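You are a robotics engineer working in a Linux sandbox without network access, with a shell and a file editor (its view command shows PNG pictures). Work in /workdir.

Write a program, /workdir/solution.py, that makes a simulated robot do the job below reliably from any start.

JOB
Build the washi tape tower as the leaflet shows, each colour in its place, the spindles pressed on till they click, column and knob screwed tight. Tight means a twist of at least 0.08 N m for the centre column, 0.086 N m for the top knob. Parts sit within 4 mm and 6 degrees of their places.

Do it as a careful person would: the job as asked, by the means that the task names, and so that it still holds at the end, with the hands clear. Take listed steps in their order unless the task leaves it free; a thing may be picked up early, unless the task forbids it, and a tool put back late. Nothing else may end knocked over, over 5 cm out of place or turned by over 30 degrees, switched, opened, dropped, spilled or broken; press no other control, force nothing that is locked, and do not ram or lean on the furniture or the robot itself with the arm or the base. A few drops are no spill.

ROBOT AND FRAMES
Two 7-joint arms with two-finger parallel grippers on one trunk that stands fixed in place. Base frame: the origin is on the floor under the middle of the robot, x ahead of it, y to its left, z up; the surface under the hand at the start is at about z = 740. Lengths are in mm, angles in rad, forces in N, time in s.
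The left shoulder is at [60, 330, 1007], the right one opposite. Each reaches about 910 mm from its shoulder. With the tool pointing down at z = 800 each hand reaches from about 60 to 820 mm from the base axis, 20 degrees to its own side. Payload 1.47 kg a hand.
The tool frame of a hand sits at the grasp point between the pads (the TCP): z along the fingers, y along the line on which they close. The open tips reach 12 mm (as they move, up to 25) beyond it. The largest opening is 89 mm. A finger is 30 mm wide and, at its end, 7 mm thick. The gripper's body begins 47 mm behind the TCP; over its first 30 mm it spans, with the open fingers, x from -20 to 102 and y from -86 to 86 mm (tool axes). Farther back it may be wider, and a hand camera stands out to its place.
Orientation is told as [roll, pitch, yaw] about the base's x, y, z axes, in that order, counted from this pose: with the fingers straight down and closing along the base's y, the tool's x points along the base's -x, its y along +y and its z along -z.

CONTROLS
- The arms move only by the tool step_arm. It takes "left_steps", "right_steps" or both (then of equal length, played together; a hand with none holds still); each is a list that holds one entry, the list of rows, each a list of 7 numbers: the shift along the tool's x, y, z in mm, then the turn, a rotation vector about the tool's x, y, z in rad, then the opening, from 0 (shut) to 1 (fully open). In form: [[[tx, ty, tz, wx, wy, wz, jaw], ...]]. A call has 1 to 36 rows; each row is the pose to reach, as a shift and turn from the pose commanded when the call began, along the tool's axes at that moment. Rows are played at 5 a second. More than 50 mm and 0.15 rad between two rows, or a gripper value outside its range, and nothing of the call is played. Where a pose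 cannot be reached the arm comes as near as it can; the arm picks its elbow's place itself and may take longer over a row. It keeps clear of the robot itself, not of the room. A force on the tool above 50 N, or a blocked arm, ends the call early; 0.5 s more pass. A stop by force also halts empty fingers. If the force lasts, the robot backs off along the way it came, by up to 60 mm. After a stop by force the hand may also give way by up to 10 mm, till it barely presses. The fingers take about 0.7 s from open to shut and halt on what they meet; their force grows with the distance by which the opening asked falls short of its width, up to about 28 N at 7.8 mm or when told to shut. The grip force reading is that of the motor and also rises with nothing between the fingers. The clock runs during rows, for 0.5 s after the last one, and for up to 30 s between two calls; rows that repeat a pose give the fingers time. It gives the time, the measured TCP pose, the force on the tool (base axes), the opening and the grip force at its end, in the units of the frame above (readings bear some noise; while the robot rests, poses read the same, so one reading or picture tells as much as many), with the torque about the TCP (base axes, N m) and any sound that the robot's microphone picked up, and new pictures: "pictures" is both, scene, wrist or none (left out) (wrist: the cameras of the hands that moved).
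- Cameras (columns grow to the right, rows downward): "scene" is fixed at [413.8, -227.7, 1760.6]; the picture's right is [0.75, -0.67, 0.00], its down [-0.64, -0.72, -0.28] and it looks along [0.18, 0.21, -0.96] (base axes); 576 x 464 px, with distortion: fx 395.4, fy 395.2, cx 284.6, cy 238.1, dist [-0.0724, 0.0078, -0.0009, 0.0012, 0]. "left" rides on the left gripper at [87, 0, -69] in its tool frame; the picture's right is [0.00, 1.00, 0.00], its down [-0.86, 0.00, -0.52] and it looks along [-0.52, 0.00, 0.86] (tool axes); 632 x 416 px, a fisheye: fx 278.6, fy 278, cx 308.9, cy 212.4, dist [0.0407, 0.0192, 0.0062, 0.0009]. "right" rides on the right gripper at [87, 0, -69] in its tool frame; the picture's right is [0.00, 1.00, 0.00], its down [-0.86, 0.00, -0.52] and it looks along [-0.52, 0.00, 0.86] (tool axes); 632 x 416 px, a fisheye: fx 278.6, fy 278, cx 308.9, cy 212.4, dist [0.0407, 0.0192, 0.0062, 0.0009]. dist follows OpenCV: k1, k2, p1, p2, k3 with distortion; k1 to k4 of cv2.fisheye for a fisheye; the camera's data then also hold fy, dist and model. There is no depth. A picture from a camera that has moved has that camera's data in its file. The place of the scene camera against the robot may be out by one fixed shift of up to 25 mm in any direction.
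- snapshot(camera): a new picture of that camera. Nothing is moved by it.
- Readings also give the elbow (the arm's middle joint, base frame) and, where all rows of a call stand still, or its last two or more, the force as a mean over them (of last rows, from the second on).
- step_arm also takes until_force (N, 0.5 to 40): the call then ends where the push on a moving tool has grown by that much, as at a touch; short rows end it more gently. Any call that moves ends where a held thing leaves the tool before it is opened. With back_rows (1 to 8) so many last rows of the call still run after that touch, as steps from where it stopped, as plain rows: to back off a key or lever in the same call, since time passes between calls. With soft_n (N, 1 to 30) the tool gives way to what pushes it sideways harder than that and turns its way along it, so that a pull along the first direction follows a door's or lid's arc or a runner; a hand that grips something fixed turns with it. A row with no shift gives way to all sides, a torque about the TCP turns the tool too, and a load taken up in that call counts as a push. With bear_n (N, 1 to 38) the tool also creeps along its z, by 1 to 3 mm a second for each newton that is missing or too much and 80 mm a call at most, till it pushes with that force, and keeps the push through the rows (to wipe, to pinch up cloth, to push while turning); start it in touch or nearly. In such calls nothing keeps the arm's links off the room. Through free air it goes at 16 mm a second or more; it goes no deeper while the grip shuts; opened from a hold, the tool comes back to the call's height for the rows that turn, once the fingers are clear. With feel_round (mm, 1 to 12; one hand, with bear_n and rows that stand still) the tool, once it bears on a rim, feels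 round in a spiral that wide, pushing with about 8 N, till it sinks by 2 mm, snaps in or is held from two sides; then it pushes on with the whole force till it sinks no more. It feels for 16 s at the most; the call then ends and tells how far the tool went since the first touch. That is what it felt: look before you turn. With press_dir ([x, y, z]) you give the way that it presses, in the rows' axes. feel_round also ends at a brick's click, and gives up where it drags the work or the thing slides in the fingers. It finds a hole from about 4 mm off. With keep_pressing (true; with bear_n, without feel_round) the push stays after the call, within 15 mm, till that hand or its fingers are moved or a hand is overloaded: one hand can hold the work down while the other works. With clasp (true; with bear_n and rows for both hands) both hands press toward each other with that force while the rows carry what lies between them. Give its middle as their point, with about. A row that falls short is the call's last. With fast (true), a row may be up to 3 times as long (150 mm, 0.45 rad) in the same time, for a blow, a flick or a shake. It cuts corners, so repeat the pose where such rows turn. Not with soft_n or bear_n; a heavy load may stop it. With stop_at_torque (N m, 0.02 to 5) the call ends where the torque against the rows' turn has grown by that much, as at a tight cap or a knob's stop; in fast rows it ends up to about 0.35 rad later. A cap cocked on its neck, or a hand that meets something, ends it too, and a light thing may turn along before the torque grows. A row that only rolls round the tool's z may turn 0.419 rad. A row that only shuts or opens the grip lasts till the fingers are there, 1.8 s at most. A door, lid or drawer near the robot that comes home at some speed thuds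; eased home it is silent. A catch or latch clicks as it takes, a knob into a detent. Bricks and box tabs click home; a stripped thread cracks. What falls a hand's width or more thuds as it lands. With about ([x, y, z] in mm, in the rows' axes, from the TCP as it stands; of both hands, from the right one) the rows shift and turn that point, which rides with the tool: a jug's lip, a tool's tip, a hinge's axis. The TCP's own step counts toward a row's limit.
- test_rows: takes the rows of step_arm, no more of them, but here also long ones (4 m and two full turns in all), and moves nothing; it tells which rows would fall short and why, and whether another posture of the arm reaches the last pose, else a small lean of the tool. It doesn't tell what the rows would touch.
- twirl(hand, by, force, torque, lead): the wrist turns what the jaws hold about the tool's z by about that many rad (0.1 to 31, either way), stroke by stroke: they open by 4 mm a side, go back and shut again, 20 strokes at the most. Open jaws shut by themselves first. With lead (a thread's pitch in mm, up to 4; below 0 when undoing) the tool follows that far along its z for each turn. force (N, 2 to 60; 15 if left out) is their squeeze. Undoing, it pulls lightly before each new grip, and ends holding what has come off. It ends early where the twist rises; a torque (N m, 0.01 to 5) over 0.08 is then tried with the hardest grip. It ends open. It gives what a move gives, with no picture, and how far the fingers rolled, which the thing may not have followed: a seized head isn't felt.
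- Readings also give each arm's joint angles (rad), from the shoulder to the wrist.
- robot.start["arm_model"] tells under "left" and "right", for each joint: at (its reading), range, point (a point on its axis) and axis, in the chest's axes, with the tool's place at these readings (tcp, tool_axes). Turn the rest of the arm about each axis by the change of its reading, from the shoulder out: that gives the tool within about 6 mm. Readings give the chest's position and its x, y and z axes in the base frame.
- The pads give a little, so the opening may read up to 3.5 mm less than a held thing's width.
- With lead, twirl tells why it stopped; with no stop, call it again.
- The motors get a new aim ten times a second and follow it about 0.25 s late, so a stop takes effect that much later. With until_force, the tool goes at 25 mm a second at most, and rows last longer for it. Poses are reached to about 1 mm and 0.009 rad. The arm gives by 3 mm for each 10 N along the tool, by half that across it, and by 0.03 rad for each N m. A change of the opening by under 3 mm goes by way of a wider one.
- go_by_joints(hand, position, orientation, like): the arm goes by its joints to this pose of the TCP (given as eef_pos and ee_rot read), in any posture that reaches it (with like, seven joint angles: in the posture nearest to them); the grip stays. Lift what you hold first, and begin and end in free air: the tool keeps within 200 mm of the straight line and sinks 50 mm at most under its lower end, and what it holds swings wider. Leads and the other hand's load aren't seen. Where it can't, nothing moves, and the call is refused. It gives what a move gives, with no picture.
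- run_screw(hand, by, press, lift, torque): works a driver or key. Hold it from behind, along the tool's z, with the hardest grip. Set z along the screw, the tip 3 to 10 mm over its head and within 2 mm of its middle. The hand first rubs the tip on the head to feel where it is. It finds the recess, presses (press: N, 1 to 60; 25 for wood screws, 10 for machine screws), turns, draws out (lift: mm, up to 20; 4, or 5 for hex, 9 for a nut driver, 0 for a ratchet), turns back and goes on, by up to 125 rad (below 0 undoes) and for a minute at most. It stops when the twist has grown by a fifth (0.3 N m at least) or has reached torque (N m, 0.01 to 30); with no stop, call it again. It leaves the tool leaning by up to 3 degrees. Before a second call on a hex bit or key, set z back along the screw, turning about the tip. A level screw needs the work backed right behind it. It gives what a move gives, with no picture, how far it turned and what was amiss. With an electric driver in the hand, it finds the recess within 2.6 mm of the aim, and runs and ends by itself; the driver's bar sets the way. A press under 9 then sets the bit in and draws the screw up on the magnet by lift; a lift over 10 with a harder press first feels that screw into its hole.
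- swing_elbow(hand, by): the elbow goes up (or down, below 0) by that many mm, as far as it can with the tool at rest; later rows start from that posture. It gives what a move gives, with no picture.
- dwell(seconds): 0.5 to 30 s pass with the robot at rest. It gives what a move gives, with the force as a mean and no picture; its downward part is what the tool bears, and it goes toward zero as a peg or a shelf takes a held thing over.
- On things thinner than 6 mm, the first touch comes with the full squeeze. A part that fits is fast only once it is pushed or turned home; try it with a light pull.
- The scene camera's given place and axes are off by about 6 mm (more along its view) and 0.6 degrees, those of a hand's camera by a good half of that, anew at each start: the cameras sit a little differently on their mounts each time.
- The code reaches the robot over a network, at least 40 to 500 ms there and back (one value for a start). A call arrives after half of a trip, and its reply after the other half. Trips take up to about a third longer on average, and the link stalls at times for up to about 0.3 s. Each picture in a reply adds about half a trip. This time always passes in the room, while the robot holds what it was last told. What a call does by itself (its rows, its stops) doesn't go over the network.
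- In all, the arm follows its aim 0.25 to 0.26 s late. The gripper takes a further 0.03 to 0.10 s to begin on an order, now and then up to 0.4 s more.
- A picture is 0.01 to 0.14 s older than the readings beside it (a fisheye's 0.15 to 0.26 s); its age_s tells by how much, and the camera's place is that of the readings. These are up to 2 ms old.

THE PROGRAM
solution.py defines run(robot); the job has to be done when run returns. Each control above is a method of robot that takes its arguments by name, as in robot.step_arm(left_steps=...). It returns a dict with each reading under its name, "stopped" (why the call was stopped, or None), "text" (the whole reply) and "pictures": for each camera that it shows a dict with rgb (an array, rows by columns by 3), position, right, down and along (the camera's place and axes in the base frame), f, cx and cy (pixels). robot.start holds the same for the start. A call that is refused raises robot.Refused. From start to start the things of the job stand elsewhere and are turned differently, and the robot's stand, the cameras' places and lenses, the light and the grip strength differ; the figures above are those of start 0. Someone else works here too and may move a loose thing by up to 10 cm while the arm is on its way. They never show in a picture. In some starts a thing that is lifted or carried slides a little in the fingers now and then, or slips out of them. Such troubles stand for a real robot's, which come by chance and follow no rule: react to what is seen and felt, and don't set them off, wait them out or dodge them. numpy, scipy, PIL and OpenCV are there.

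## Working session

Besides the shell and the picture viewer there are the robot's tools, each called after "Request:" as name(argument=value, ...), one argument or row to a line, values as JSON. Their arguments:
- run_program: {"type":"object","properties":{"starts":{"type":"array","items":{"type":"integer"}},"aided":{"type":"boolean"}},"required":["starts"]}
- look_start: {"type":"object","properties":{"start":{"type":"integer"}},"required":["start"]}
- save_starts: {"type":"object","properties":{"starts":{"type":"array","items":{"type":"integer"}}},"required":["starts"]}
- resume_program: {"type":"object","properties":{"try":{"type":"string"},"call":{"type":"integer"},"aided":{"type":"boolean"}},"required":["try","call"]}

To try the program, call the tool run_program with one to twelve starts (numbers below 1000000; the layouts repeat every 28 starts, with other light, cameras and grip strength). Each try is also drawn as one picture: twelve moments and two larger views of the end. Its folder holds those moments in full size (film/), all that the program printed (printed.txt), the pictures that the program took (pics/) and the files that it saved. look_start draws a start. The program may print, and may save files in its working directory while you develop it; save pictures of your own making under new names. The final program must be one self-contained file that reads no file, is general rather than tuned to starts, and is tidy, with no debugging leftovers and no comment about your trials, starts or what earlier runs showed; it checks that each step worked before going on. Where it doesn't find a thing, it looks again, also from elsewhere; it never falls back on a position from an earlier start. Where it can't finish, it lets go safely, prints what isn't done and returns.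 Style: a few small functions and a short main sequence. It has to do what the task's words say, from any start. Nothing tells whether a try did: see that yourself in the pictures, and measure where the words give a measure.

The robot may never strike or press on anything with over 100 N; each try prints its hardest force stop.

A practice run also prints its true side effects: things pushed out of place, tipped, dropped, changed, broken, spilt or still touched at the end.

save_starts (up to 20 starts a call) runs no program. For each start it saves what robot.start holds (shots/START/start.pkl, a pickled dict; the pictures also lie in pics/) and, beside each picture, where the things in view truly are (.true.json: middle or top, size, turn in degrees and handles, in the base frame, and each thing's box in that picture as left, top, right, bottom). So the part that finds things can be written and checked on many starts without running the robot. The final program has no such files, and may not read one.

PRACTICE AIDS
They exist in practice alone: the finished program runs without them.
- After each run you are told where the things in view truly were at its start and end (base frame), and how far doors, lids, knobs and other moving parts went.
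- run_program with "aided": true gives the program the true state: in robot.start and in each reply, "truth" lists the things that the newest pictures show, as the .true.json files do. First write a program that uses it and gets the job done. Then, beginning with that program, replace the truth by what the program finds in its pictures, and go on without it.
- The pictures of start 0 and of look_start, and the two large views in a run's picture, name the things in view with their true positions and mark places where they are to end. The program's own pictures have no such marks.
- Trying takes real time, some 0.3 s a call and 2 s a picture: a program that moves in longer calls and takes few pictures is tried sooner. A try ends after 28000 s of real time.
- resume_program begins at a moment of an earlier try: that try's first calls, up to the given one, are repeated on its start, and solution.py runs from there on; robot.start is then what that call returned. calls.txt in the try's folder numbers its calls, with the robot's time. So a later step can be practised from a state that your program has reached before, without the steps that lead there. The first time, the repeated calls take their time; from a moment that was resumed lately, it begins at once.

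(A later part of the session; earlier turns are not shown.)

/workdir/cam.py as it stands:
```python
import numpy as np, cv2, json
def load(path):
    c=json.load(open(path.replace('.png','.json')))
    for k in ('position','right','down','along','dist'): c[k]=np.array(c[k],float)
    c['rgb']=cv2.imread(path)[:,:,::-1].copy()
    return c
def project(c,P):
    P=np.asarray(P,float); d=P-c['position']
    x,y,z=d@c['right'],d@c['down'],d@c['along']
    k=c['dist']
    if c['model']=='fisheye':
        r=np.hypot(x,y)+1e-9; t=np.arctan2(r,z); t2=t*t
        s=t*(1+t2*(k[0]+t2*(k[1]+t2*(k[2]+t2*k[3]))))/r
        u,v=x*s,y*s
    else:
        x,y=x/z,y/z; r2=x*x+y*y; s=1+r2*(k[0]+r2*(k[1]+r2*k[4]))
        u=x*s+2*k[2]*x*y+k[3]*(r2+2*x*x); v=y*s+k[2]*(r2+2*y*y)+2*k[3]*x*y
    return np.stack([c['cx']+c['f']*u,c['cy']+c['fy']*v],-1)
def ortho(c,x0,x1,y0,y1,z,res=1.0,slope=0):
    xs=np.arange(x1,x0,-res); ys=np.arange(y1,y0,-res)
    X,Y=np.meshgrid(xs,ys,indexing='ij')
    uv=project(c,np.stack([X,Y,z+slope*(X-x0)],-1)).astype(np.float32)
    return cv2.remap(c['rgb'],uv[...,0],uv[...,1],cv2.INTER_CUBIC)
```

View /workdir/view/a.png

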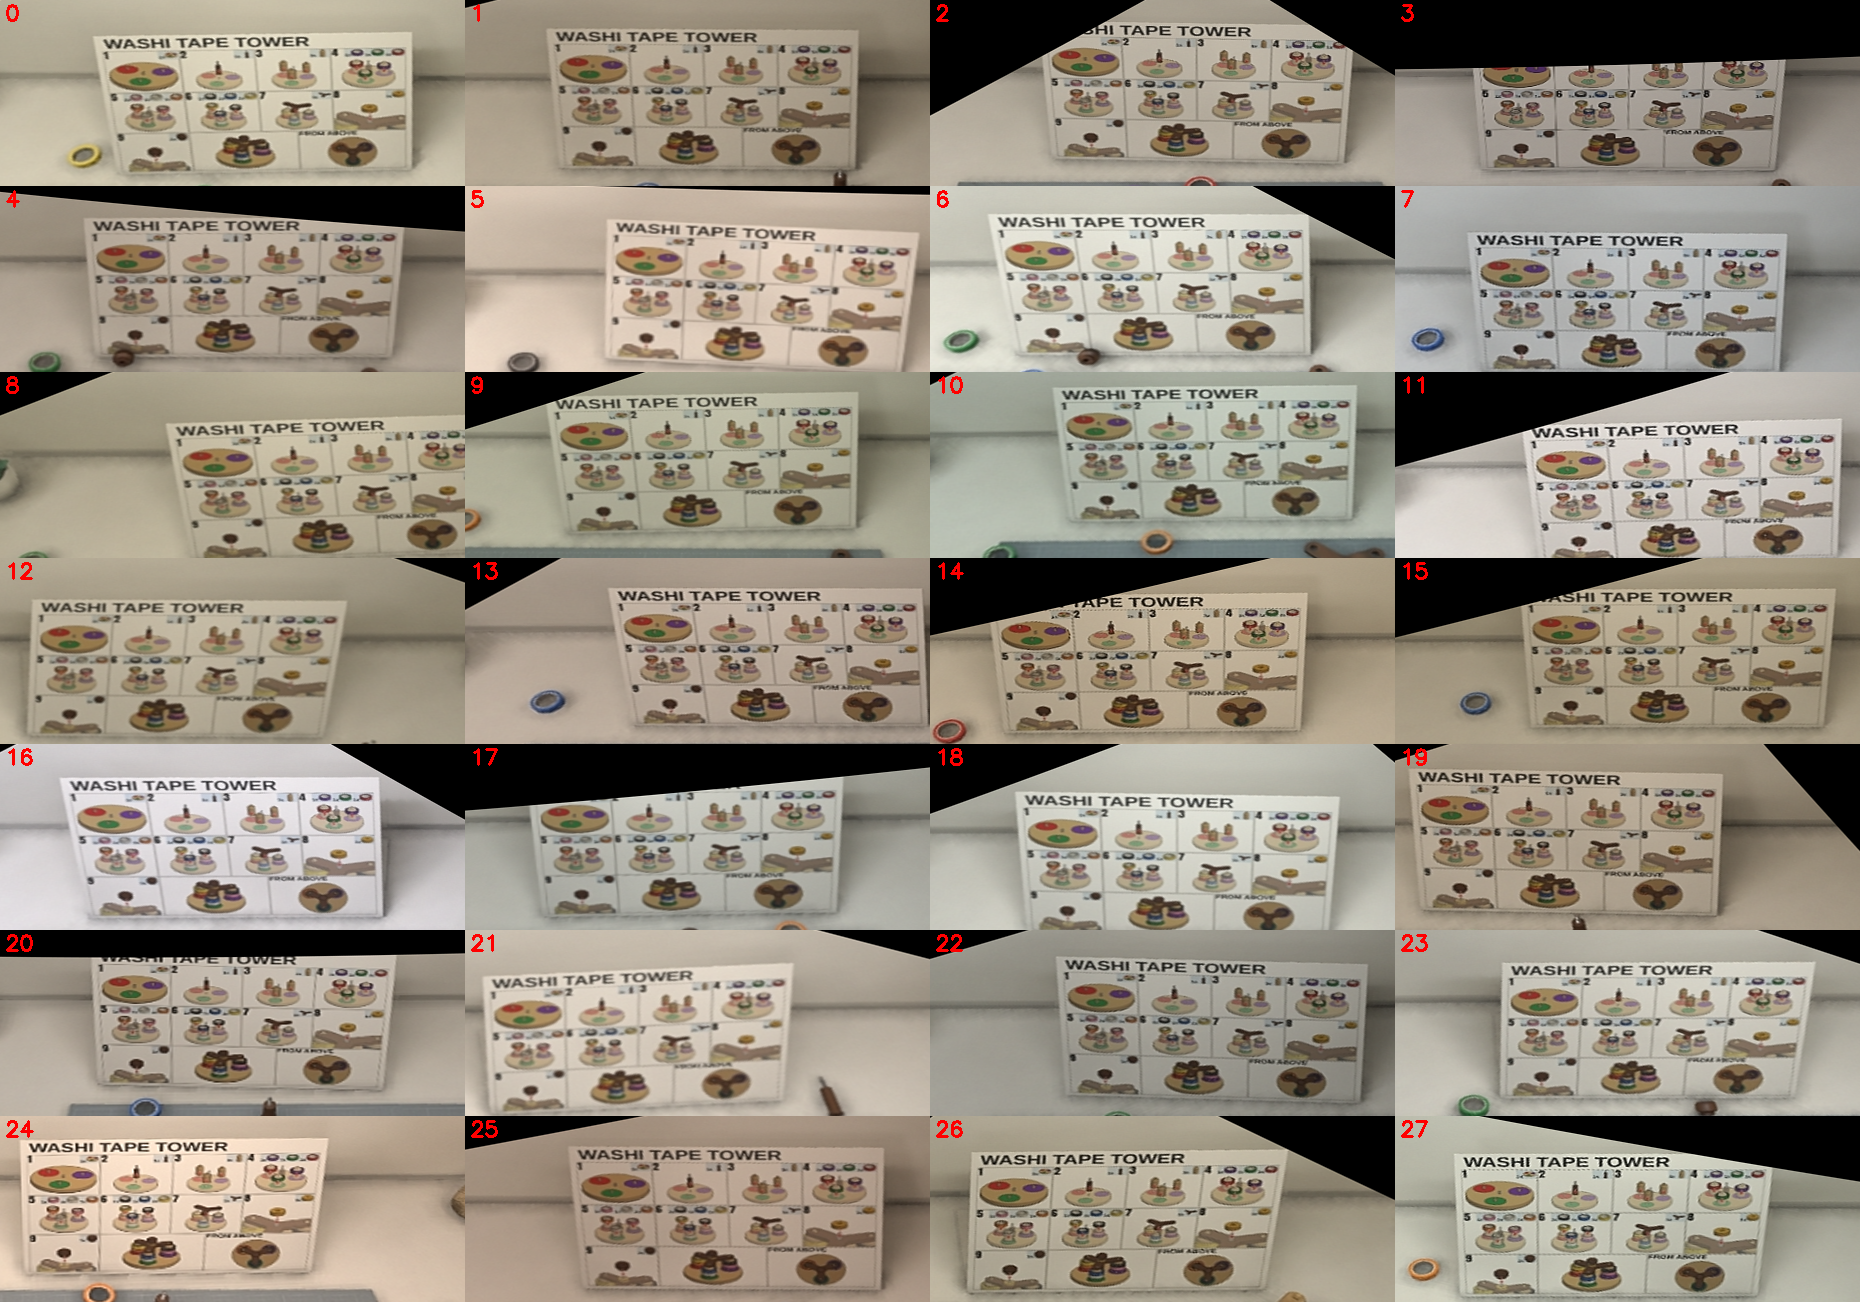

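View /workdir/view/b.png

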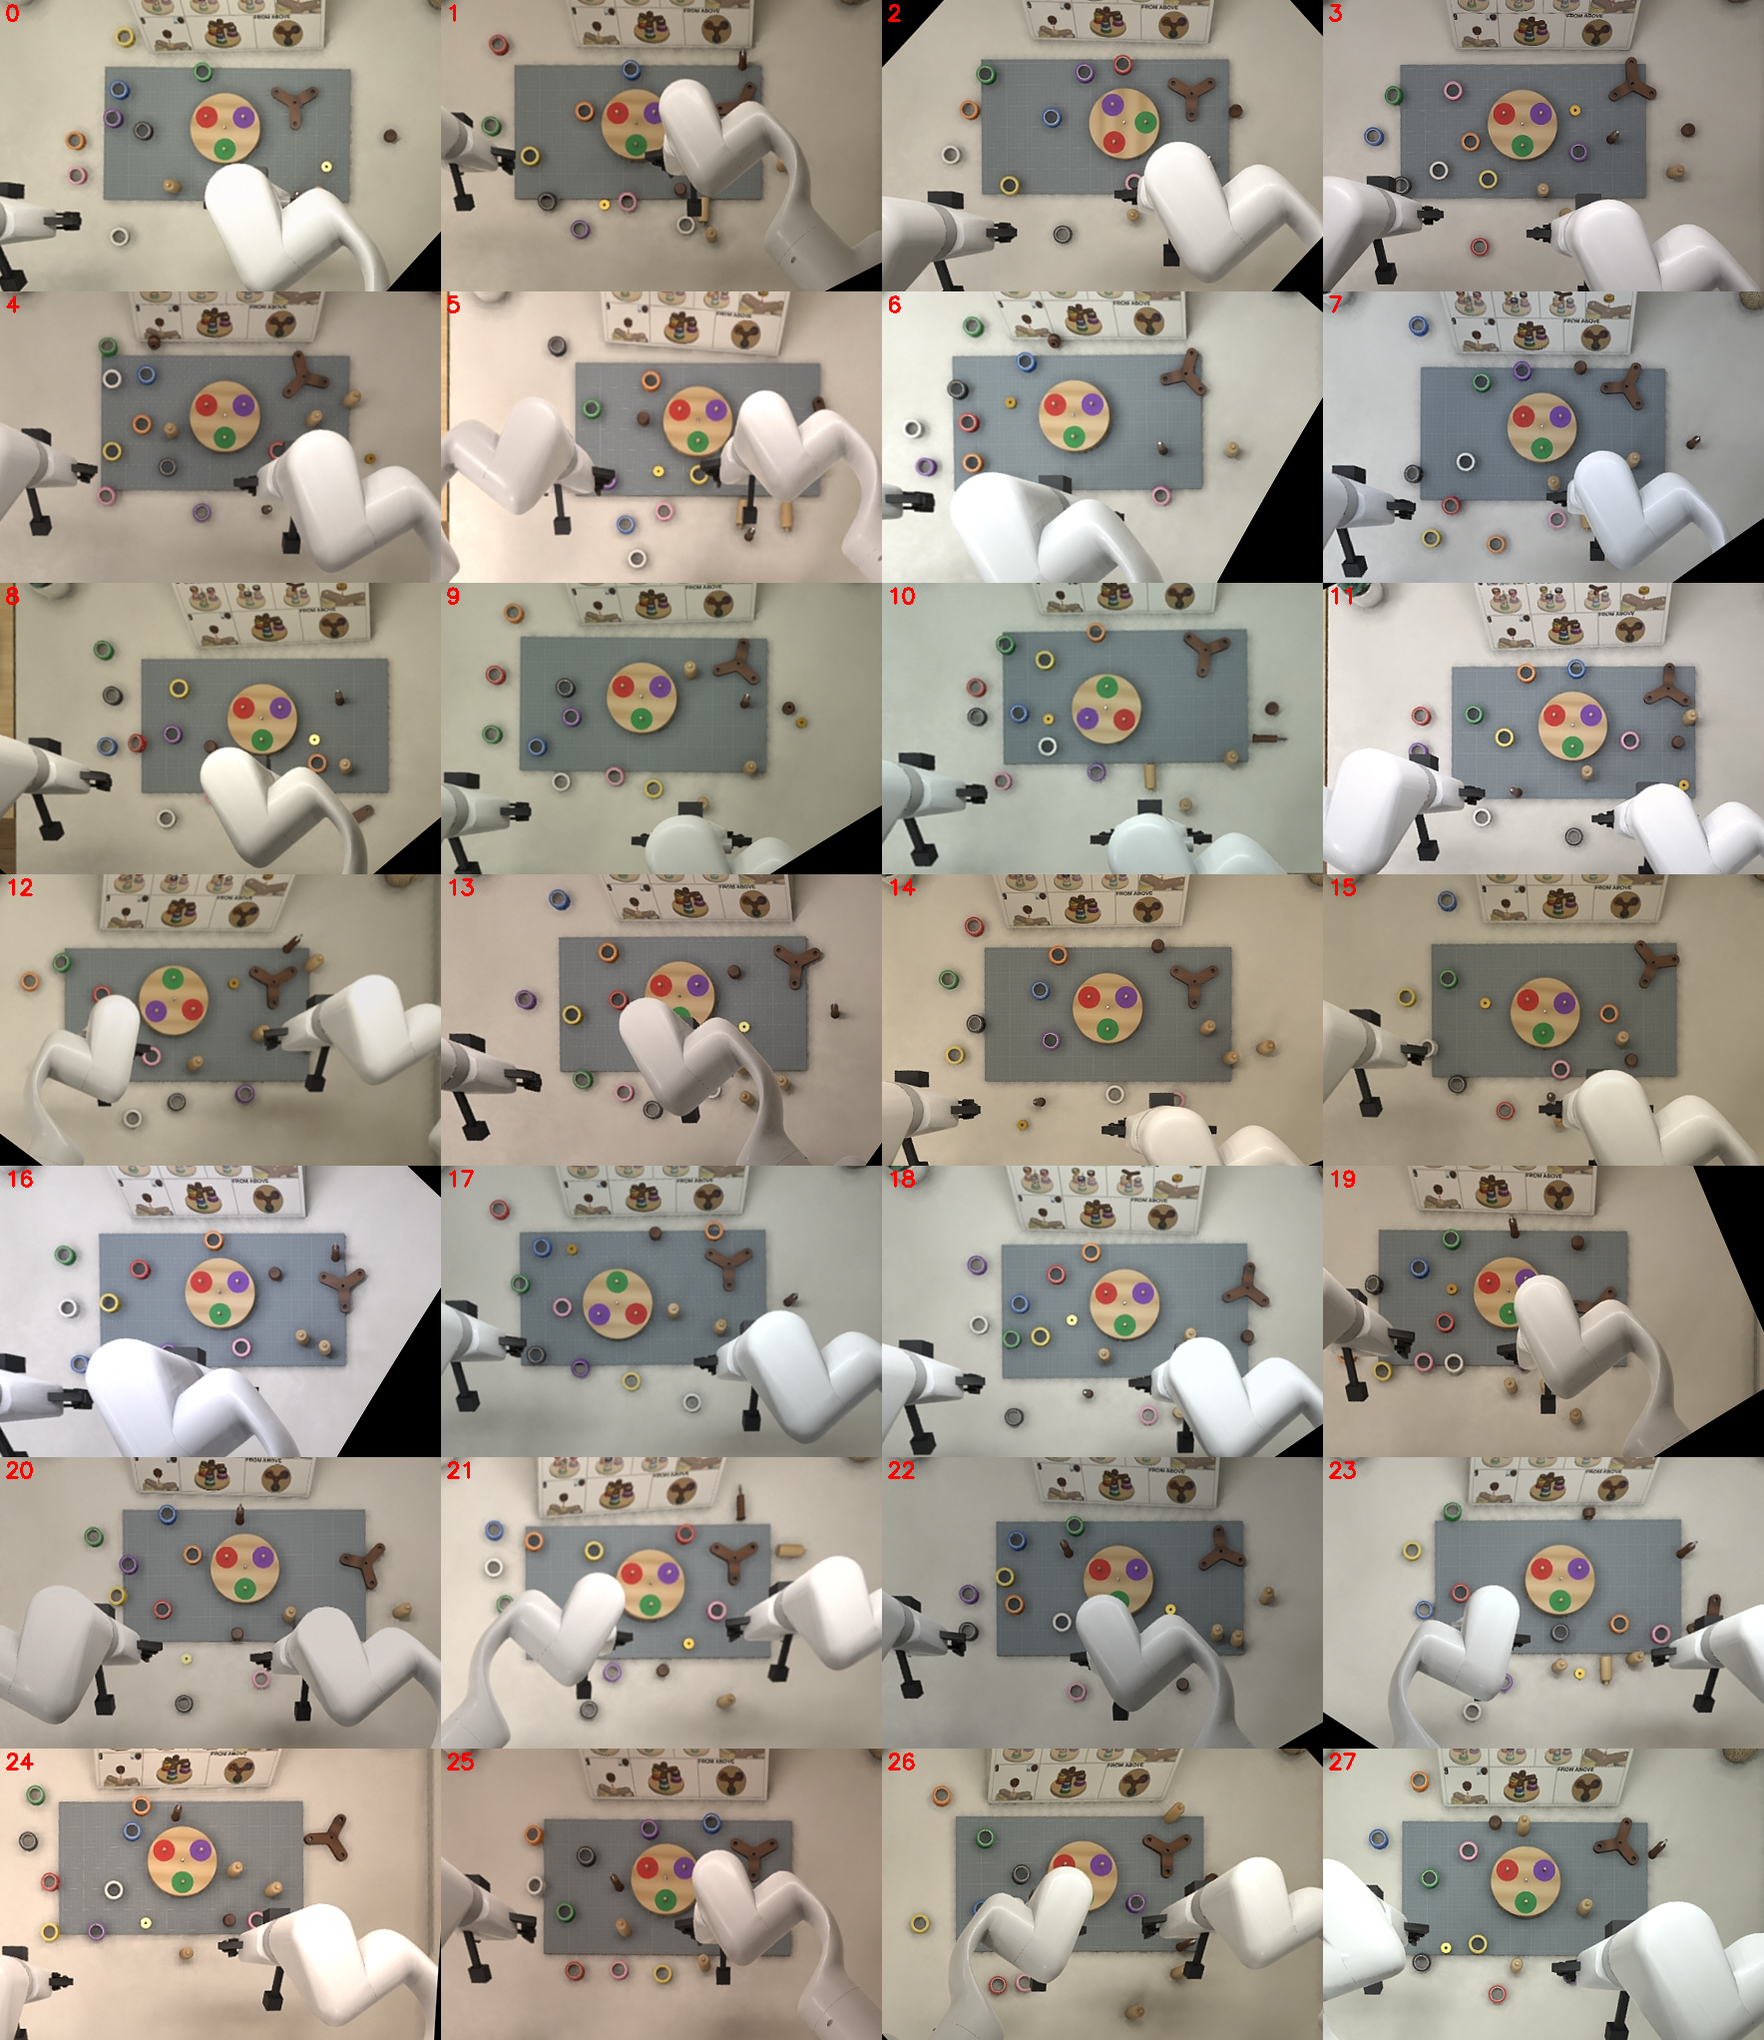

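```bash
cd /workdir
cat > lib_base.py <<'E'
import numpy as np, cv2, pickle
from scipy.spatial.transform import Rotation as Rot
R0=np.diag([-1.,1.,-1.])
def rpy2R(rpy): return Rot.from_euler('xyz',rpy).as_matrix()@R0
def R2rpy(R): return Rot.from_matrix(R@R0.T).as_euler('xyz')
def ori(yaw,tilt=0): return rpy2R([0,tilt,yaw])
def brief(o,side):
    ex=[l for l in o['text'].split('\n') if not l.startswith(('left_','right_','chest','time_s')) and 'joints allow' not in l]
    return f"t={o['time_s']} p={o[side+'_eef_pos']} r={o[side+'_ee_rot']} F={o[side+'_force']} M={o[side+'_moment']} w={o[side+'_width']} g={o[side+'_grasp_force']} stop={o['stopped']} {ex}"
def tru(o,name):
    return [(t['centre'],t['yaw'],t['tilt'],t['foot_top_z']) for t in o.get('truth',[]) if name in t['name']]
class Arm:
    def __init__(s,robot,side):
        s.r=robot; s.side=side; s.take(robot.start); s.jaw=min(1,robot.start[side+'_width']/88.7)
        if robot.start[side+'_grasp_force']>5: s.jaw=0
    def take(s,o,tag=None):
        s.last=o; s.p=np.array(o[s.side+'_eef_pos'],float); s.R=rpy2R(o[s.side+'_ee_rot'])
        if tag: print(tag,brief(o,s.side))
        return o
    def go(s,p=None,R=None,w=None,step=45,astep=0.14,hold=0,pics='none',tag=None,**kw):
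        d=np.zeros(3) if p is None else s.R.T@(np.array(p,float)-s.p)
        r=np.zeros(3) if R is None else Rot.from_matrix(s.R.T@R).as_rotvec()
        if w is not None: s.jaw=min(1,w/88.9)
        n=int(max(1,np.ceil(np.linalg.norm(d)/step),np.ceil(np.linalg.norm(r)/astep)))
        rows=[[*(d*k/n),*(r*k/n),s.jaw] for k in range(1,n+1)]
        rows+= [rows[-1]]*hold
        rows=[[float(x) for x in r] for r in rows]
        return s.take(s.r.step_arm(**{s.side+'_steps':[rows]},pictures=pics,**kw),tag)
    def up(s,dz,**kw): return s.go(s.p+[0,0,dz],**kw)
E
cat lib_base.py > solution.py; cat >> solution.py <<'E'
def run(robot):
    A=Arm(robot,'right'); Y=ori(-np.pi/2)
    A.go((476,-210,900),Y,w=45,tag='over')
    A.go((476,-210,900),Y,tag='over',pics='wrist')
    A.go((476,-210,805),Y,tag='down',step=20,pics='wrist')
    A.go(w=0,tag='grip',pics='wrist')
    A.up(90,tag='lift',pics='wrist')
    A.go((632,-39,880),Y,tag='mv')
    A.go((632,-39,850),Y,tag='mv',pics='wrist')
    A.go((632,-39,845),Y,tag='mv')
    o=A.go((632,-39,815),Y,step=2,until_force=3,tag='touch',pics='wrist')
    print(tru(o,'column'),tru(o,'base'))
    o=A.go(hold=5,bear_n=6,feel_round=4,tag='feel',pics='wrist')
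    print(tru(o,'column'),tru(o,'base'))
    for i in range(4):
        A.take(robot.twirl(hand='right',by=12,lead=1.0,torque=0.1),'twirl')
        o=robot.snapshot(camera='right')
        print(tru(o,'column'),tru(o,'base'))
    A.go(w=50); A.up(80,pics='both',tag='up')
E
```

```text
(no output)
```

Request:
run_program(
  starts=[0],
  aided=true,
)

```text
start 0: the program ran to its end; ended at 128 s after 20 calls; force stops 0; side effects: none; picture: runs/004_start0/film.png
truly, at the start (base frame, mm): tower base middle [632.0, -39.0, 767.0], turned -90.0 degrees; new washi roll middle [476.0, -11.0, 756.0], turned 125.0 degrees; new washi roll middle [602.0, 324.0, 747.0], turned -80.0 degrees; new washi roll middle [852.0, 208.0, 747.0], turned -13.0 degrees; new washi roll middle [767.0, 18.0, 756.0], turned -138.0 degrees; new washi roll middle [374.0, 214.0, 747.0], turned 173.0 degrees; new washi roll middle [723.0, 216.0, 756.0], turned -168.0 degrees; new washi roll middle [655.0, 230.0, 756.0], turned 111.0 degrees; new washi roll middle [519.0, 319.0, 747.0], turned 178.0 degrees; new washi roll middle [626.0, 158.0, 756.0], turned 138.0 degrees; three-armed crown middle [704.0, -211.0, 753.0], turned 31.0 degrees; brass collar middle [546.0, -278.0, 753.0], turned -79.0 degrees; centre column middle [476.0, -210.0, 790.0], turned -157.0 degrees; tape spindle middle [412.0, -152.0, 774.0], turned 66.0 degrees; tape spindle middle [482.0, -258.0, 782.0], turned 83.0 degrees; tape spindle middle [494.0, 81.0, 782.0], turned -2.0 degrees
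truly, at the end (base frame, mm): tower base middle [628.0, -42.0, 767.0], turned -89.0 degrees; new washi roll middle [476.0, -11.0, 756.0], turned 125.0 degrees; new washi roll middle [602.0, 324.0, 747.0], turned -80.0 degrees; new washi roll middle [852.0, 208.0, 747.0], turned -13.0 degrees; new washi roll middle [767.0, 18.0, 756.0], turned -138.0 degrees; new washi roll middle [374.0, 214.0, 747.0], turned 173.0 degrees; new washi roll middle [723.0, 216.0, 756.0], turned -168.0 degrees; new washi roll middle [655.0, 230.0, 756.0], turned 111.0 degrees; new washi roll middle [519.0, 319.0, 747.0], turned 178.0 degrees; new washi roll middle [626.0, 158.0, 756.0], turned 138.0 degrees; three-armed crown middle [704.0, -211.0, 753.0], turned 31.0 degrees; brass collar middle [546.0, -278.0, 753.0], turned -79.0 degrees; centre column middle [628.0, -42.0, 814.0], turned -153.0 degrees; tape spindle middle [412.0, -152.0, 774.0], turned 66.0 degrees; tape spindle middle [482.0, -258.0, 782.0], turned 83.0 degrees; tape spindle middle [494.0, 81.0, 782.0], turned -2.0 degrees
] r=[0.0, -0.002, -1.571] F=[-0.3, -0.4, -0.3] M=[0.03, -0.01, -0.02] w=17.7 g=28.3 stop=None []
touch t=14.7 p=[631.9, -39.5, 832.4] r=[0.0, -0.002, -1.571] F=[0.4, -0.4, -0.2] M=[-0.01, 0.0, 0.01] w=17.7 g=27.9 stop=stopped in row 8 (right hand): the force on the tool changed by as much as was asked; the commanded pose now lies on the row's line, as far along as the tool got ["stopped in row 8 (right hand): the force on the tool changed by as much as was asked; the commanded pose now lies on the row's line, as far along as the tool got"]
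[([632.0, -39.0, 817.0], -157.0, 0, [776.0, 859.0])] [([632.0, -39.0, 767.0], -90.0, 0, [749.0, 784.0])]
feel t=31.9 p=[628.4, -43.4, 831.6] r=[0.005, 0.005, -1.56] F=[4.0, 2.5, 5.6] M=[0.1, -0.14, 0.0] w=17.7 g=27.3 stop=None ['the right tool went since the first touch: [-3.8, -3.8, -0.8]']
[([628.0, -42.0, 817.0], -163.0, 0, [776.0, 859.0])] [([629.0, -42.0, 767.0], -89.0, 0, [749.0, 784.0])]
twirl t=69.5 p=[627.9, -42.3, 830.0] r=[0.018, -0.014, 2.147] F=[-0.4, 0.3, -0.7] M=[-0.02, -0.01, 0.02] w=26.6 g=0.0 stop=None ['fingers rolled: 12.008', 'strokes: 5']
[([628.0, -42.0, 815.0], -131.0, 0, [774.0, 857.0])] [([628.0, -42.0, 767.0], -89.0, 0, [749.0, 784.0])]
twirl t=104.1 p=[628.2, -42.7, 829.3] r=[-0.005, -0.026, 2.866] F=[0.7, -0.3, 0.4] M=[-0.04, -0.01, 0.02] w=26.6 g=0.1 stop=the twist at the wrist rose to the torque asked for ['fingers rolled: 6.545', 'strokes: 5', 'stopped: the twist at the wrist rose to the torque asked for']
[([628.0, -42.0, 814.0], -151.0, 0, [773.0, 856.0])] [([628.0, -42.0, 767.0], -89.0, 0, [749.0, 784.0])]
twirl t=115.2 p=[628.2, -42.6, 829.3] r=[-0.003, -0.026, 2.836] F=[0.0, 0.0, -0.5] M=[0.02, -0.03, 0.05] w=26.6 g=0.1 stop=the twist at the wrist rose to the torque asked for ['fingers rolled: 0.017', 'strokes: 2', 'stopped: the twist at the wrist rose to the torque asked for']
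[([628.0, -42.0, 814.0], -153.0, 0, [773.0, 856.0])] [([628.0, -42.0, 767.0], -89.0, 0, [749.0, 784.0])]
twirl t=126.0 p=[628.2, -42.6, 829.3] r=[-0.002, -0.026, 2.826] F=[0.4, -0.5, 0.2] M=[-0.06, -0.04, 0.01] w=26.6 g=0.1 stop=the twist at the wrist rose to the torque asked for ['fingers rolled: 0.0', 'strokes: 2', 'stopped: the twist at the wrist rose to the torque asked for']
[([628.0, -42.0, 814.0], -153.0, 0, [773.0, 856.0])] [([628.0, -42.0, 767.0], -89.0, 0, [749.0, 784.0])]
up t=128.0 p=[628.2, -42.4, 910.0] r=[-0.002, -0.026, 2.826] F=[0.1, -0.3, -1.1] M=[0.03, -0.02, -0.01] w=50.4 g=0.0 stop=None []
```

```bash
cd /workdir; head -9 runs/004_start0/printed.txt | cut -c1-200; cat > sheet.py <<'E'
import sys,cv2,numpy as np,glob
def sheet(fs,out,cols=2,crop=None,scale=1,rot=True):
    ims=[]
    for f in fs:
        im=cv2.imread(f)
        if im.shape[1]==632 and rot: im=cv2.rotate(im,cv2.ROTATE_180)
        elif im.shape[1]!=632: im=cv2.resize(im,(632,416))
        if crop: im=im[crop[1]:crop[3],crop[0]:crop[2]]
        im=cv2.resize(im,None,fx=scale,fy=scale,interpolation=cv2.INTER_CUBIC)
        cv2.putText(im,f.split('/')[-1][:-4],(3,14),0,0.45,(0,0,255),1)
        ims.append(im)
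    while len(ims)%cols: ims.append(ims[0]*0)
    cv2.imwrite(out,np.vstack([np.hstack(ims[i:i+cols]) for i in range(0,len(ims),cols)]))
E
python3 - <<'E'
from sheet import *
fs=sorted(glob.glob('runs/004_start0/pics/*_right.png'))[1:]
sheet(fs[:6]+fs[-2:],'view/a.png',4,(190,60,450,330),1.7)
E
```

```text
over t=3.0 p=[475.9, -211.7, 899.3] r=[0.002, 0.003, -1.571] F=[0.5, 0.1, 0.6] M=[0.0, 0.05, 0.02] w=45.3 g=0.0 stop=None []
over t=3.7 p=[475.9, -208.0, 900.1] r=[-0.003, -0.003, -1.569] F=[0.3, -0.5, 0.7] M=[0.02, 0.0, 0.02] w=45.3 g=0.1 stop=None []
down t=5.5 p=[475.3, -210.7, 805.6] r=[-0.002, 0.002, -1.569] F=[-0.2, 0.4, -0.1] M=[0.01, 0.0, 0.03] w=45.3 g=0.1 stop=None []
grip t=6.7 p=[475.3, -210.7, 805.7] r=[-0.002, 0.002, -1.569] F=[1.5, -0.8, 0.3] M=[0.02, 0.01, 0.03] w=18.2 g=28.5 stop=None []
lift t=7.7 p=[474.7, -211.8, 896.4] r=[0.004, 0.0, -1.571] F=[0.0, -0.8, 0.6] M=[0.01, 0.01, -0.01] w=18.2 g=28.5 stop=None []
mv t=9.4 p=[634.0, -37.7, 878.9] r=[-0.001, -0.002, -1.571] F=[-0.3, 0.4, -0.1] M=[0.04, 0.04, -0.02] w=18.2 g=27.8 stop=None []
mv t=10.9 p=[631.2, -38.1, 849.8] r=[0.0, -0.002, -1.571] F=[-0.2, 0.2, 0.0] M=[-0.04, -0.02, 0.0] w=17.7 g=27.6 stop=None []
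mv t=12.5 p=[631.7, -39.9, 844.6] r=[0.0, -0.002, -1.571] F=[-0.3, -0.4, -0.3] M=[0.03, -0.01, -0.02] w=17.7 g=28.3 stop=None []
touch t=14.7 p=[631.9, -39.5, 832.4] r=[0.0, -0.002, -1.571] F=[0.4, -0.4, -0.2] M=[-0.01, 0.0, 0.01] w=17.7 g=27.9 stop=stopped in row 8 (right hand): the force on the tool changed by as much as was 
```

View /workdir/view/a.png

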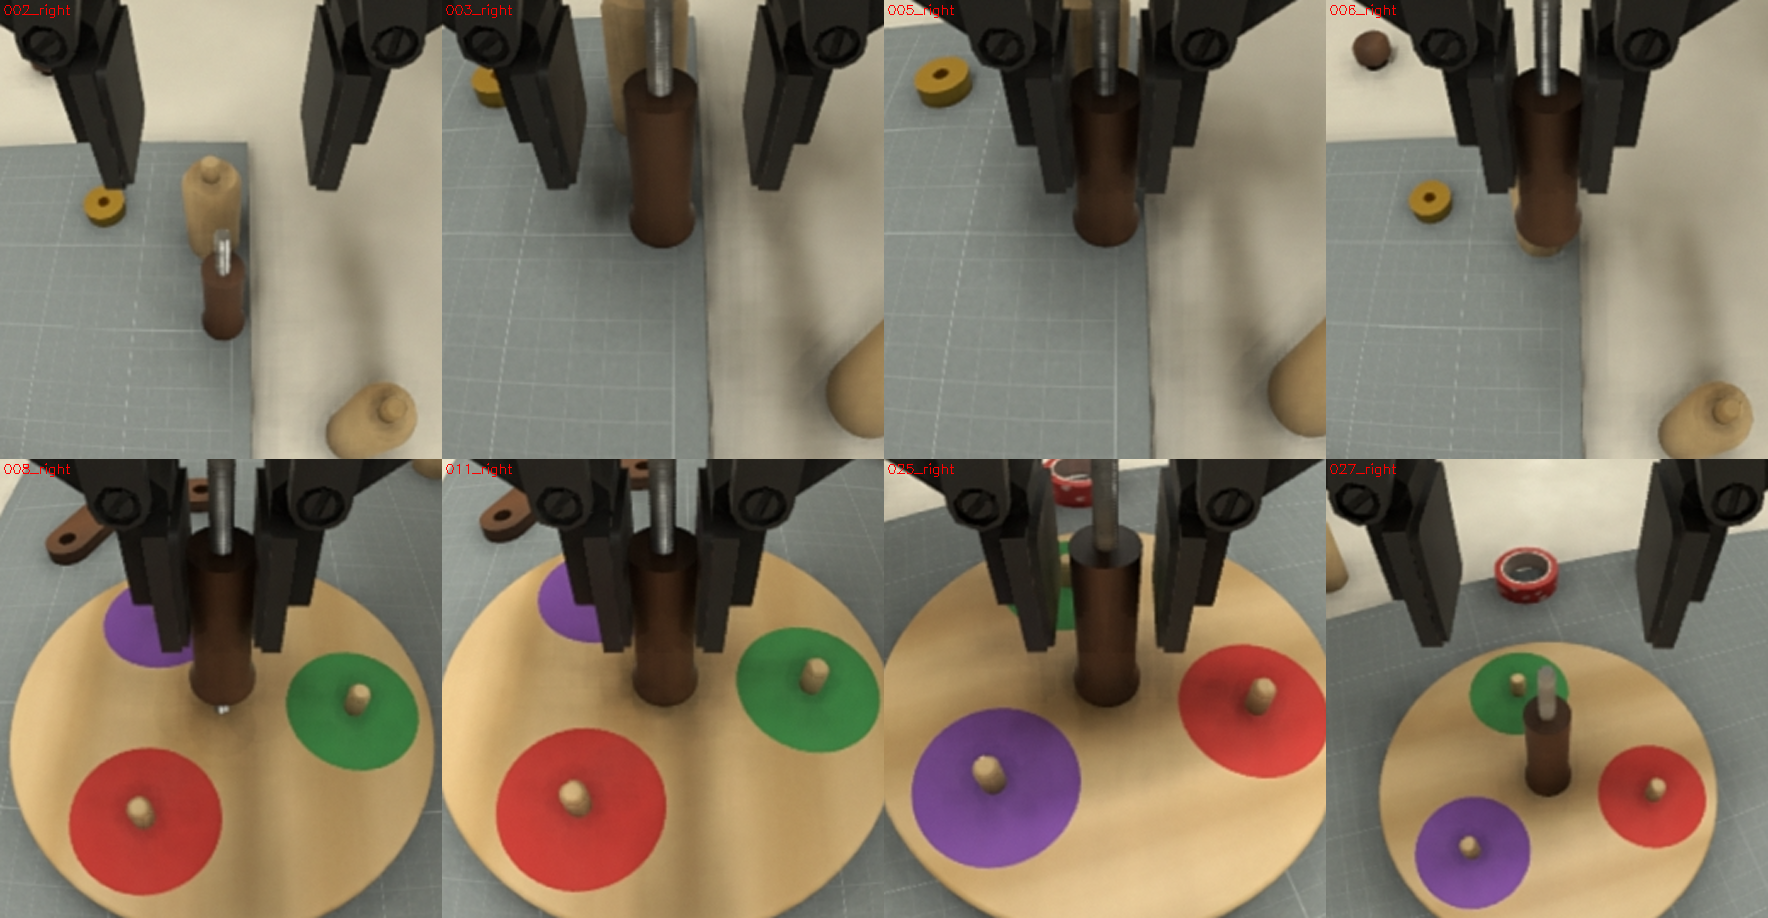

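```bash
cd /workdir; cat runs/004_start0/calls.txt | tr '\n' ';'; cat lib_base.py > solution.py; cat >> solution.py <<'E'
def run(robot):
    A=Arm(robot,'right')
    for tq in (0.13,0.16,0.2,0.25,0.3,0.4,0.6):
        o=A.take(robot.twirl(hand='right',by=1.5,lead=1.0,torque=tq))
        print(tq,o['time_s'],o['right_ee_rot'],o['text'].split('\n')[-4:],o['stopped'])
        o=robot.snapshot(camera='right')
        print(tru(o,'column'),tru(o,'base'))
    A.go(w=50); A.up(100,hold=5)
    for d in [(-100,0,0),(0,-100,0),(0,0,-50),(3,0,0),(0,3,0),(-1,0,0),(0,-1,0),(0.5,0.5,0),(50,50,50)]:
        p0=A.p.copy(); A.go(p0+d); e=[np.round(A.p-p0-d,1).tolist()]
        for k in range(2):
            A.take(robot.dwell(seconds=0.5)); e.append(np.round(A.p-p0-d,1).tolist())
        print(d,e,A.last['right_ee_rot'])
E
```

```text
1 3.0 s step_arm;2 3.7 s step_arm;3 5.5 s step_arm;4 6.7 s step_arm;5 7.7 s step_arm;6 9.4 s step_arm;7 10.9 s step_arm;8 12.5 s step_arm;9 14.7 s step_arm;10 31.9 s step_arm;11 69.5 s twirl;12 69.5 s snapshot;13 104.1 s twirl;14 104.1 s snapshot;15 115.2 s twirl;16 115.3 s snapshot;17 126.0 s twirl;18 126.1 s snapshot;19 127.1 s step_arm;20 128.0 s step_arm;
```

Request:
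resume_program(
  try="004_start0",
  call=14,
  aided=true,
)

```text
start 0: the program ran to its end; ended at 223 s after 43 calls; force stops 0; side effects: none; picture: runs/005_start0/film.png
truly, at the start (base frame, mm): tower base middle [632.0, -39.0, 767.0], turned -90.0 degrees; new washi roll middle [476.0, -11.0, 756.0], turned 125.0 degrees; new washi roll middle [602.0, 324.0, 747.0], turned -80.0 degrees; new washi roll middle [852.0, 208.0, 747.0], turned -13.0 degrees; new washi roll middle [767.0, 18.0, 756.0], turned -138.0 degrees; new washi roll middle [374.0, 214.0, 747.0], turned 173.0 degrees; new washi roll middle [723.0, 216.0, 756.0], turned -168.0 degrees; new washi roll middle [655.0, 230.0, 756.0], turned 111.0 degrees; new washi roll middle [519.0, 319.0, 747.0], turned 178.0 degrees; new washi roll middle [626.0, 158.0, 756.0], turned 138.0 degrees; three-armed crown middle [704.0, -211.0, 753.0], turned 31.0 degrees; brass collar middle [546.0, -278.0, 753.0], turned -79.0 degrees; centre column middle [476.0, -210.0, 790.0], turned -157.0 degrees; tape spindle middle [412.0, -152.0, 774.0], turned 66.0 degrees; tape spindle middle [482.0, -258.0, 782.0], turned 83.0 degrees; tape spindle middle [494.0, 81.0, 782.0], turned -2.0 degrees
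truly, at the end (base frame, mm): tower base middle [627.0, -43.0, 767.0], turned -89.0 degrees; new washi roll middle [476.0, -11.0, 756.0], turned 125.0 degrees; new washi roll middle [602.0, 324.0, 747.0], turned -80.0 degrees; new washi roll middle [852.0, 208.0, 747.0], turned -13.0 degrees; new washi roll middle [767.0, 18.0, 756.0], turned -138.0 degrees; new washi roll middle [374.0, 214.0, 747.0], turned 173.0 degrees; new washi roll middle [723.0, 216.0, 756.0], turned -168.0 degrees; new washi roll middle [655.0, 230.0, 756.0], turned 111.0 degrees; new washi roll middle [519.0, 319.0, 747.0], turned 178.0 degrees; new washi roll middle [626.0, 158.0, 756.0], turned 138.0 degrees; three-armed crown middle [704.0, -211.0, 753.0], turned 31.0 degrees; brass collar middle [546.0, -278.0, 753.0], turned -79.0 degrees; centre column middle [627.0, -43.0, 814.0], turned -157.0 degrees; tape spindle middle [412.0, -152.0, 774.0], turned 66.0 degrees; tape spindle middle [482.0, -258.0, 782.0], turned 83.0 degrees; tape spindle middle [494.0, 81.0, 782.0], turned -2.0 degrees
ist rose to the torque asked for'] the twist at the wrist rose to the torque asked for
[([628.0, -42.0, 814.0], -157.0, 0, [773.0, 856.0])] [([628.0, -42.0, 767.0], -89.0, 0, [749.0, 784.0])]
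0.2 136.1 [0.0, -0.026, 2.67] ['chest axes: [[1.0, 0.0, 0.0], [0.0, 1.0, 0.0], [0.0, 0.0, 1.0]]', 'fingers rolled: 0.017', 'strokes: 2', 'stopped: the twist at the wrist rose to the torque asked for'] the twist at the wrist rose to the torque asked for
[([628.0, -42.0, 814.0], -157.0, 0, [773.0, 856.0])] [([628.0, -42.0, 767.0], -89.0, 0, [749.0, 784.0])]
0.25 144.3 [0.028, -0.005, 1.176] ['chest position: [-0.1, -0.1, 1007.0]', 'chest axes: [[1.0, 0.0, 0.0], [0.0, 1.0, 0.0], [0.0, 0.0, 1.0]]', 'fingers rolled: 1.501', 'strokes: 2'] None
[([628.0, -42.0, 814.0], -157.0, 0, [773.0, 856.0])] [([628.0, -42.0, 767.0], -89.0, 0, [749.0, 784.0])]
0.3 158.4 [0.007, 0.005, 0.73] ['chest position: [-0.1, -0.1, 1007.0]', 'chest axes: [[1.0, 0.0, 0.0], [0.0, 1.0, 0.0], [0.0, 0.0, 1.0]]', 'fingers rolled: 1.501', 'strokes: 2'] None
[([628.0, -42.0, 814.0], -157.0, 0, [773.0, 856.0])] [([628.0, -42.0, 767.0], -89.0, 0, [749.0, 784.0])]
0.4 177.7 [0.002, -0.005, 1.323] ['chest position: [-0.1, -0.1, 1007.0]', 'chest axes: [[1.0, 0.0, 0.0], [0.0, 1.0, 0.0], [0.0, 0.0, 1.0]]', 'fingers rolled: 1.501', 'strokes: 2'] None
[([627.0, -43.0, 814.0], -157.0, 0, [773.0, 856.0])] [([627.0, -43.0, 767.0], -89.0, 0, [749.0, 784.0])]
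0.6 190.7 [0.004, 0.0, 0.876] ['chest position: [-0.1, -0.1, 1007.0]', 'chest axes: [[1.0, 0.0, 0.0], [0.0, 1.0, 0.0], [0.0, 0.0, 1.0]]', 'fingers rolled: 1.501', 'strokes: 2'] None
[([627.0, -43.0, 814.0], -157.0, 0, [773.0, 856.0])] [([627.0, -43.0, 767.0], -89.0, 0, [749.0, 784.0])]
(-100, 0, 0) [[1.0, 1.9, 1.9], [0.8, 1.9, 1.6], [0.9, 1.9, 1.7]] [0.004, 0.0, 0.876]
(0, -100, 0) [[-1.6, 0.4, -1.3], [-1.6, 0.4, -1.3], [-1.6, 0.4, -1.3]] [0.004, 0.0, 0.876]
(0, 0, -50) [[-0.5, -0.3, -0.5], [-0.6, -0.1, -0.2], [-0.6, -0.1, -0.3]] [0.004, 0.0, 0.876]
(3, 0, 0) [[0.5, -0.4, 0.0], [0.4, -0.3, 0.0], [0.4, -0.3, 0.0]] [0.004, 0.0, 0.876]
(0, 3, 0) [[0.0, -1.4, -0.4], [0.0, -1.3, -0.3], [0.0, -1.3, -0.3]] [0.004, 0.0, 0.876]
(-1, 0, 0) [[0.2, -0.4, -0.2], [0.2, -0.3, -0.2], [0.2, -0.4, -0.2]] [0.004, 0.0, 0.876]
(0, -1, 0) [[0.0, 1.0, 0.0], [0.0, 1.0, 0.0], [0.0, 1.0, 0.0]] [0.004, 0.0, 0.876]
(0.5, 0.5, 0) [[0.4, -0.6, 0.1], [0.4, -0.6, 0.2], [0.4, -0.6, 0.2]] [0.004, 0.0, 0.876]
(50, 50, 50) [[-1.8, -2.3, 1.7], [-2.5, -1.7, 1.5], [-2.4, -1.7, 1.4]] [0.004, 0.0, 0.876]
```

```bash
cd /workdir; cat lib_base.py > solution.py; cat >> solution.py <<'E'
def run(robot):
    A=Arm(robot,'right')
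    A.go((600,-100,900),ori(-1.5),hold=3)
    cum=np.zeros(3); p0=A.p.copy()
    for d in [(0,0,0)]*2+[(0,.5,0)]*6+[(0,-.5,0)]*6+[(.5,0,0)]*4+[(-.5,0,0)]*4+[(0,0,-10)]*4+[(0,0,10)]*2+[(0,20,0),(0,-20,0),(20,0,0),(-20,0,0)]:
        A.go(A.p+d); cum+=d
        print(d,np.round(A.p-p0-cum,1).tolist(),A.last['right_ee_rot'])
E
```

```text
(no output)
```

Request:
run_program(
  starts=[0],
)

```text
start 0: the program ran to its end; ended at 28 s after 33 calls; force stops 0; side effects: none; picture: runs/006_start0/film.png
truly, at the start (base frame, mm): tower base middle [632.0, -39.0, 767.0], turned -90.0 degrees; new washi roll middle [476.0, -11.0, 756.0], turned 125.0 degrees; new washi roll middle [602.0, 324.0, 747.0], turned -80.0 degrees; new washi roll middle [852.0, 208.0, 747.0], turned -13.0 degrees; new washi roll middle [767.0, 18.0, 756.0], turned -138.0 degrees; new washi roll middle [374.0, 214.0, 747.0], turned 173.0 degrees; new washi roll middle [723.0, 216.0, 756.0], turned -168.0 degrees; new washi roll middle [655.0, 230.0, 756.0], turned 111.0 degrees; new washi roll middle [519.0, 319.0, 747.0], turned 178.0 degrees; new washi roll middle [626.0, 158.0, 756.0], turned 138.0 degrees; three-armed crown middle [704.0, -211.0, 753.0], turned 31.0 degrees; brass collar middle [546.0, -278.0, 753.0], turned -79.0 degrees; centre column middle [476.0, -210.0, 790.0], turned -157.0 degrees; tape spindle middle [412.0, -152.0, 774.0], turned 66.0 degrees; tape spindle middle [482.0, -258.0, 782.0], turned 83.0 degrees; tape spindle middle [494.0, 81.0, 782.0], turned -2.0 degrees
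truly, at the end (base frame, mm): tower base middle [632.0, -39.0, 767.0], turned -90.0 degrees; new washi roll middle [476.0, -11.0, 756.0], turned 125.0 degrees; new washi roll middle [602.0, 324.0, 747.0], turned -80.0 degrees; new washi roll middle [852.0, 208.0, 747.0], turned -13.0 degrees; new washi roll middle [767.0, 18.0, 756.0], turned -138.0 degrees; new washi roll middle [374.0, 214.0, 747.0], turned 173.0 degrees; new washi roll middle [723.0, 216.0, 756.0], turned -168.0 degrees; new washi roll middle [655.0, 230.0, 756.0], turned 111.0 degrees; new washi roll middle [519.0, 319.0, 747.0], turned 178.0 degrees; new washi roll middle [626.0, 158.0, 756.0], turned 138.0 degrees; three-armed crown middle [704.0, -211.0, 753.0], turned 31.0 degrees; brass collar middle [546.0, -278.0, 753.0], turned -79.0 degrees; centre column middle [476.0, -210.0, 790.0], turned -157.0 degrees; tape spindle middle [412.0, -152.0, 774.0], turned 66.0 degrees; tape spindle middle [482.0, -258.0, 782.0], turned 83.0 degrees; tape spindle middle [494.0, 81.0, 782.0], turned -2.0 degrees
(0, 0, 0) [0.0, -0.1, 0.1] [0.0, 0.0, -1.499]
(0, 0, 0) [0.0, -0.1, 0.1] [0.0, 0.0, -1.499]
(0, 0.5, 0) [0.4, 0.5, 0.2] [0.0, 0.0, -1.499]
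(0, 0.5, 0) [0.3, -0.1, 0.1] [0.0, 0.0, -1.499]
(0, 0.5, 0) [0.3, -0.5, 0.2] [0.0, 0.0, -1.499]
(0, 0.5, 0) [0.3, 0.4, 0.0] [0.0, 0.0, -1.499]
(0, 0.5, 0) [0.3, 1.4, 0.1] [0.0, 0.0, -1.499]
(0, 0.5, 0) [0.4, 0.8, 0.0] [0.0, 0.0, -1.499]
(0, -0.5, 0) [0.4, 1.3, 0.0] [0.0, 0.0, -1.499]
(0, -0.5, 0) [0.8, 1.1, 0.9] [0.0, 0.0, -1.499]
(0, -0.5, 0) [0.6, 0.3, 0.5] [0.0, 0.0, -1.499]
(0, -0.5, 0) [0.5, 0.9, 0.6] [0.0, 0.0, -1.499]
(0, -0.5, 0) [0.4, 1.5, 1.5] [0.0, 0.0, -1.499]
(0, -0.5, 0) [-0.3, 1.2, 0.4] [0.0, 0.0, -1.499]
(0.5, 0, 0) [0.9, 1.3, 0.6] [0.0, 0.0, -1.499]
(0.5, 0, 0) [1.1, 0.6, 0.5] [0.0, 0.0, -1.499]
(0.5, 0, 0) [0.6, 0.7, 0.5] [0.0, 0.0, -1.499]
(0.5, 0, 0) [0.5, 1.3, 0.4] [0.0, 0.0, -1.499]
(-0.5, 0, 0) [1.0, 1.3, 0.5] [0.0, 0.0, -1.499]
(-0.5, 0, 0) [1.5, 1.3, 0.5] [0.0, 0.0, -1.499]
(-0.5, 0, 0) [1.6, 0.8, 0.7] [0.0, 0.0, -1.499]
(-0.5, 0, 0) [1.3, 1.6, 0.6] [0.002, 0.002, -1.499]
(0, 0, -10) [1.2, 0.9, 0.8] [0.0, 0.0, -1.499]
(0, 0, -10) [1.4, 0.3, 0.7] [0.0, 0.0, -1.499]
(0, 0, -10) [1.9, 0.9, 0.1] [0.0, 0.002, -1.499]
(0, 0, -10) [1.8, 1.0, -0.7] [0.0, 0.0, -1.499]
(0, 0, 10) [1.5, 1.3, 0.3] [0.0, 0.0, -1.499]
(0, 0, 10) [2.1, 0.2, 0.0] [0.0, 0.0, -1.499]
(0, 20, 0) [0.4, 0.9, 0.2] [0.0, 0.0, -1.499]
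(0, -20, 0) [1.6, 0.8, 0.0] [0.0, 0.002, -1.497]
(20, 0, 0) [1.1, 1.3, 0.7] [-0.002, 0.0, -1.499]
(-20, 0, 0) [1.5, 0.9, 1.5] [0.001, 0.002, -1.501]
```

```bash
cd /workdir; python3 - <<'E'
from cam import *
T=[]
for f in ['011','012']:
    c=load(f'runs/003_start0/pics/{f}_right.png')
    o=ortho(c,532,732,-139,61,773,0.5); T.append(o)
    hsv=cv2.cvtColor(o,cv2.COLOR_RGB2HSV).astype(int)
    H,S=hsv[...,0],hsv[...,1]
    cs=[]
    for n,m in dict(red=((H<7)|(H>170))&(S>120),green=(H>50)&(H<80)&(S>80),purple=(H>125)&(H<155)&(S>70),wood=(H>10)&(H<25)&(S>80)).items():
        cn=max(cv2.findContours(m.astype(np.uint8),cv2.RETR_EXTERNAL,cv2.CHAIN_APPROX_NONE)[0],key=cv2.contourArea)
        (u,v),(a,b),_=cv2.fitEllipse(cn); cs.append((732-v/2,61-u/2)); print(n,np.round(cs[-1],1),round(a/2+.5,1),round(b/2+.5,1))
    cs=np.array(cs[:3]); m=cs.mean(0); print(m,np.linalg.norm(cs-m,axis=1),np.degrees(np.arctan2(*(cs-m).T[::-1])))
c=load('runs/003_start0/pics/013_right.png'); T.append(ortho(c,604,804,-311,-111,758,0.5))
cv2.imwrite('view/a.png',cv2.resize(np.hstack(T)[:,:,::-1],None,fx=1.3,fy=1.3))
E
```

```text
red [657.    2.1] 49.4 49.9
green [583.  -39.6] 48.9 49.1
purple [656.3 -83. ] 49.2 49.6
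wood [630. -41.] 158.9 161.7
[632.10765584 -40.15155792] [49.06752049 49.10442074 49.19386955] [ 59.47249056 179.32702192 -60.56305148]
red [656.    1.9] 47.6 50.5
green [582.7 -39.1] 49.0 49.3
purple [655.8 -82.2] 49.3 49.6
wood [627.2 -43.4] 153.5 160.8
[631.50688934 -39.80096436] [48.39661063 48.809399   48.87079986] [ 59.57540956 179.21232168 -60.18778635]
```

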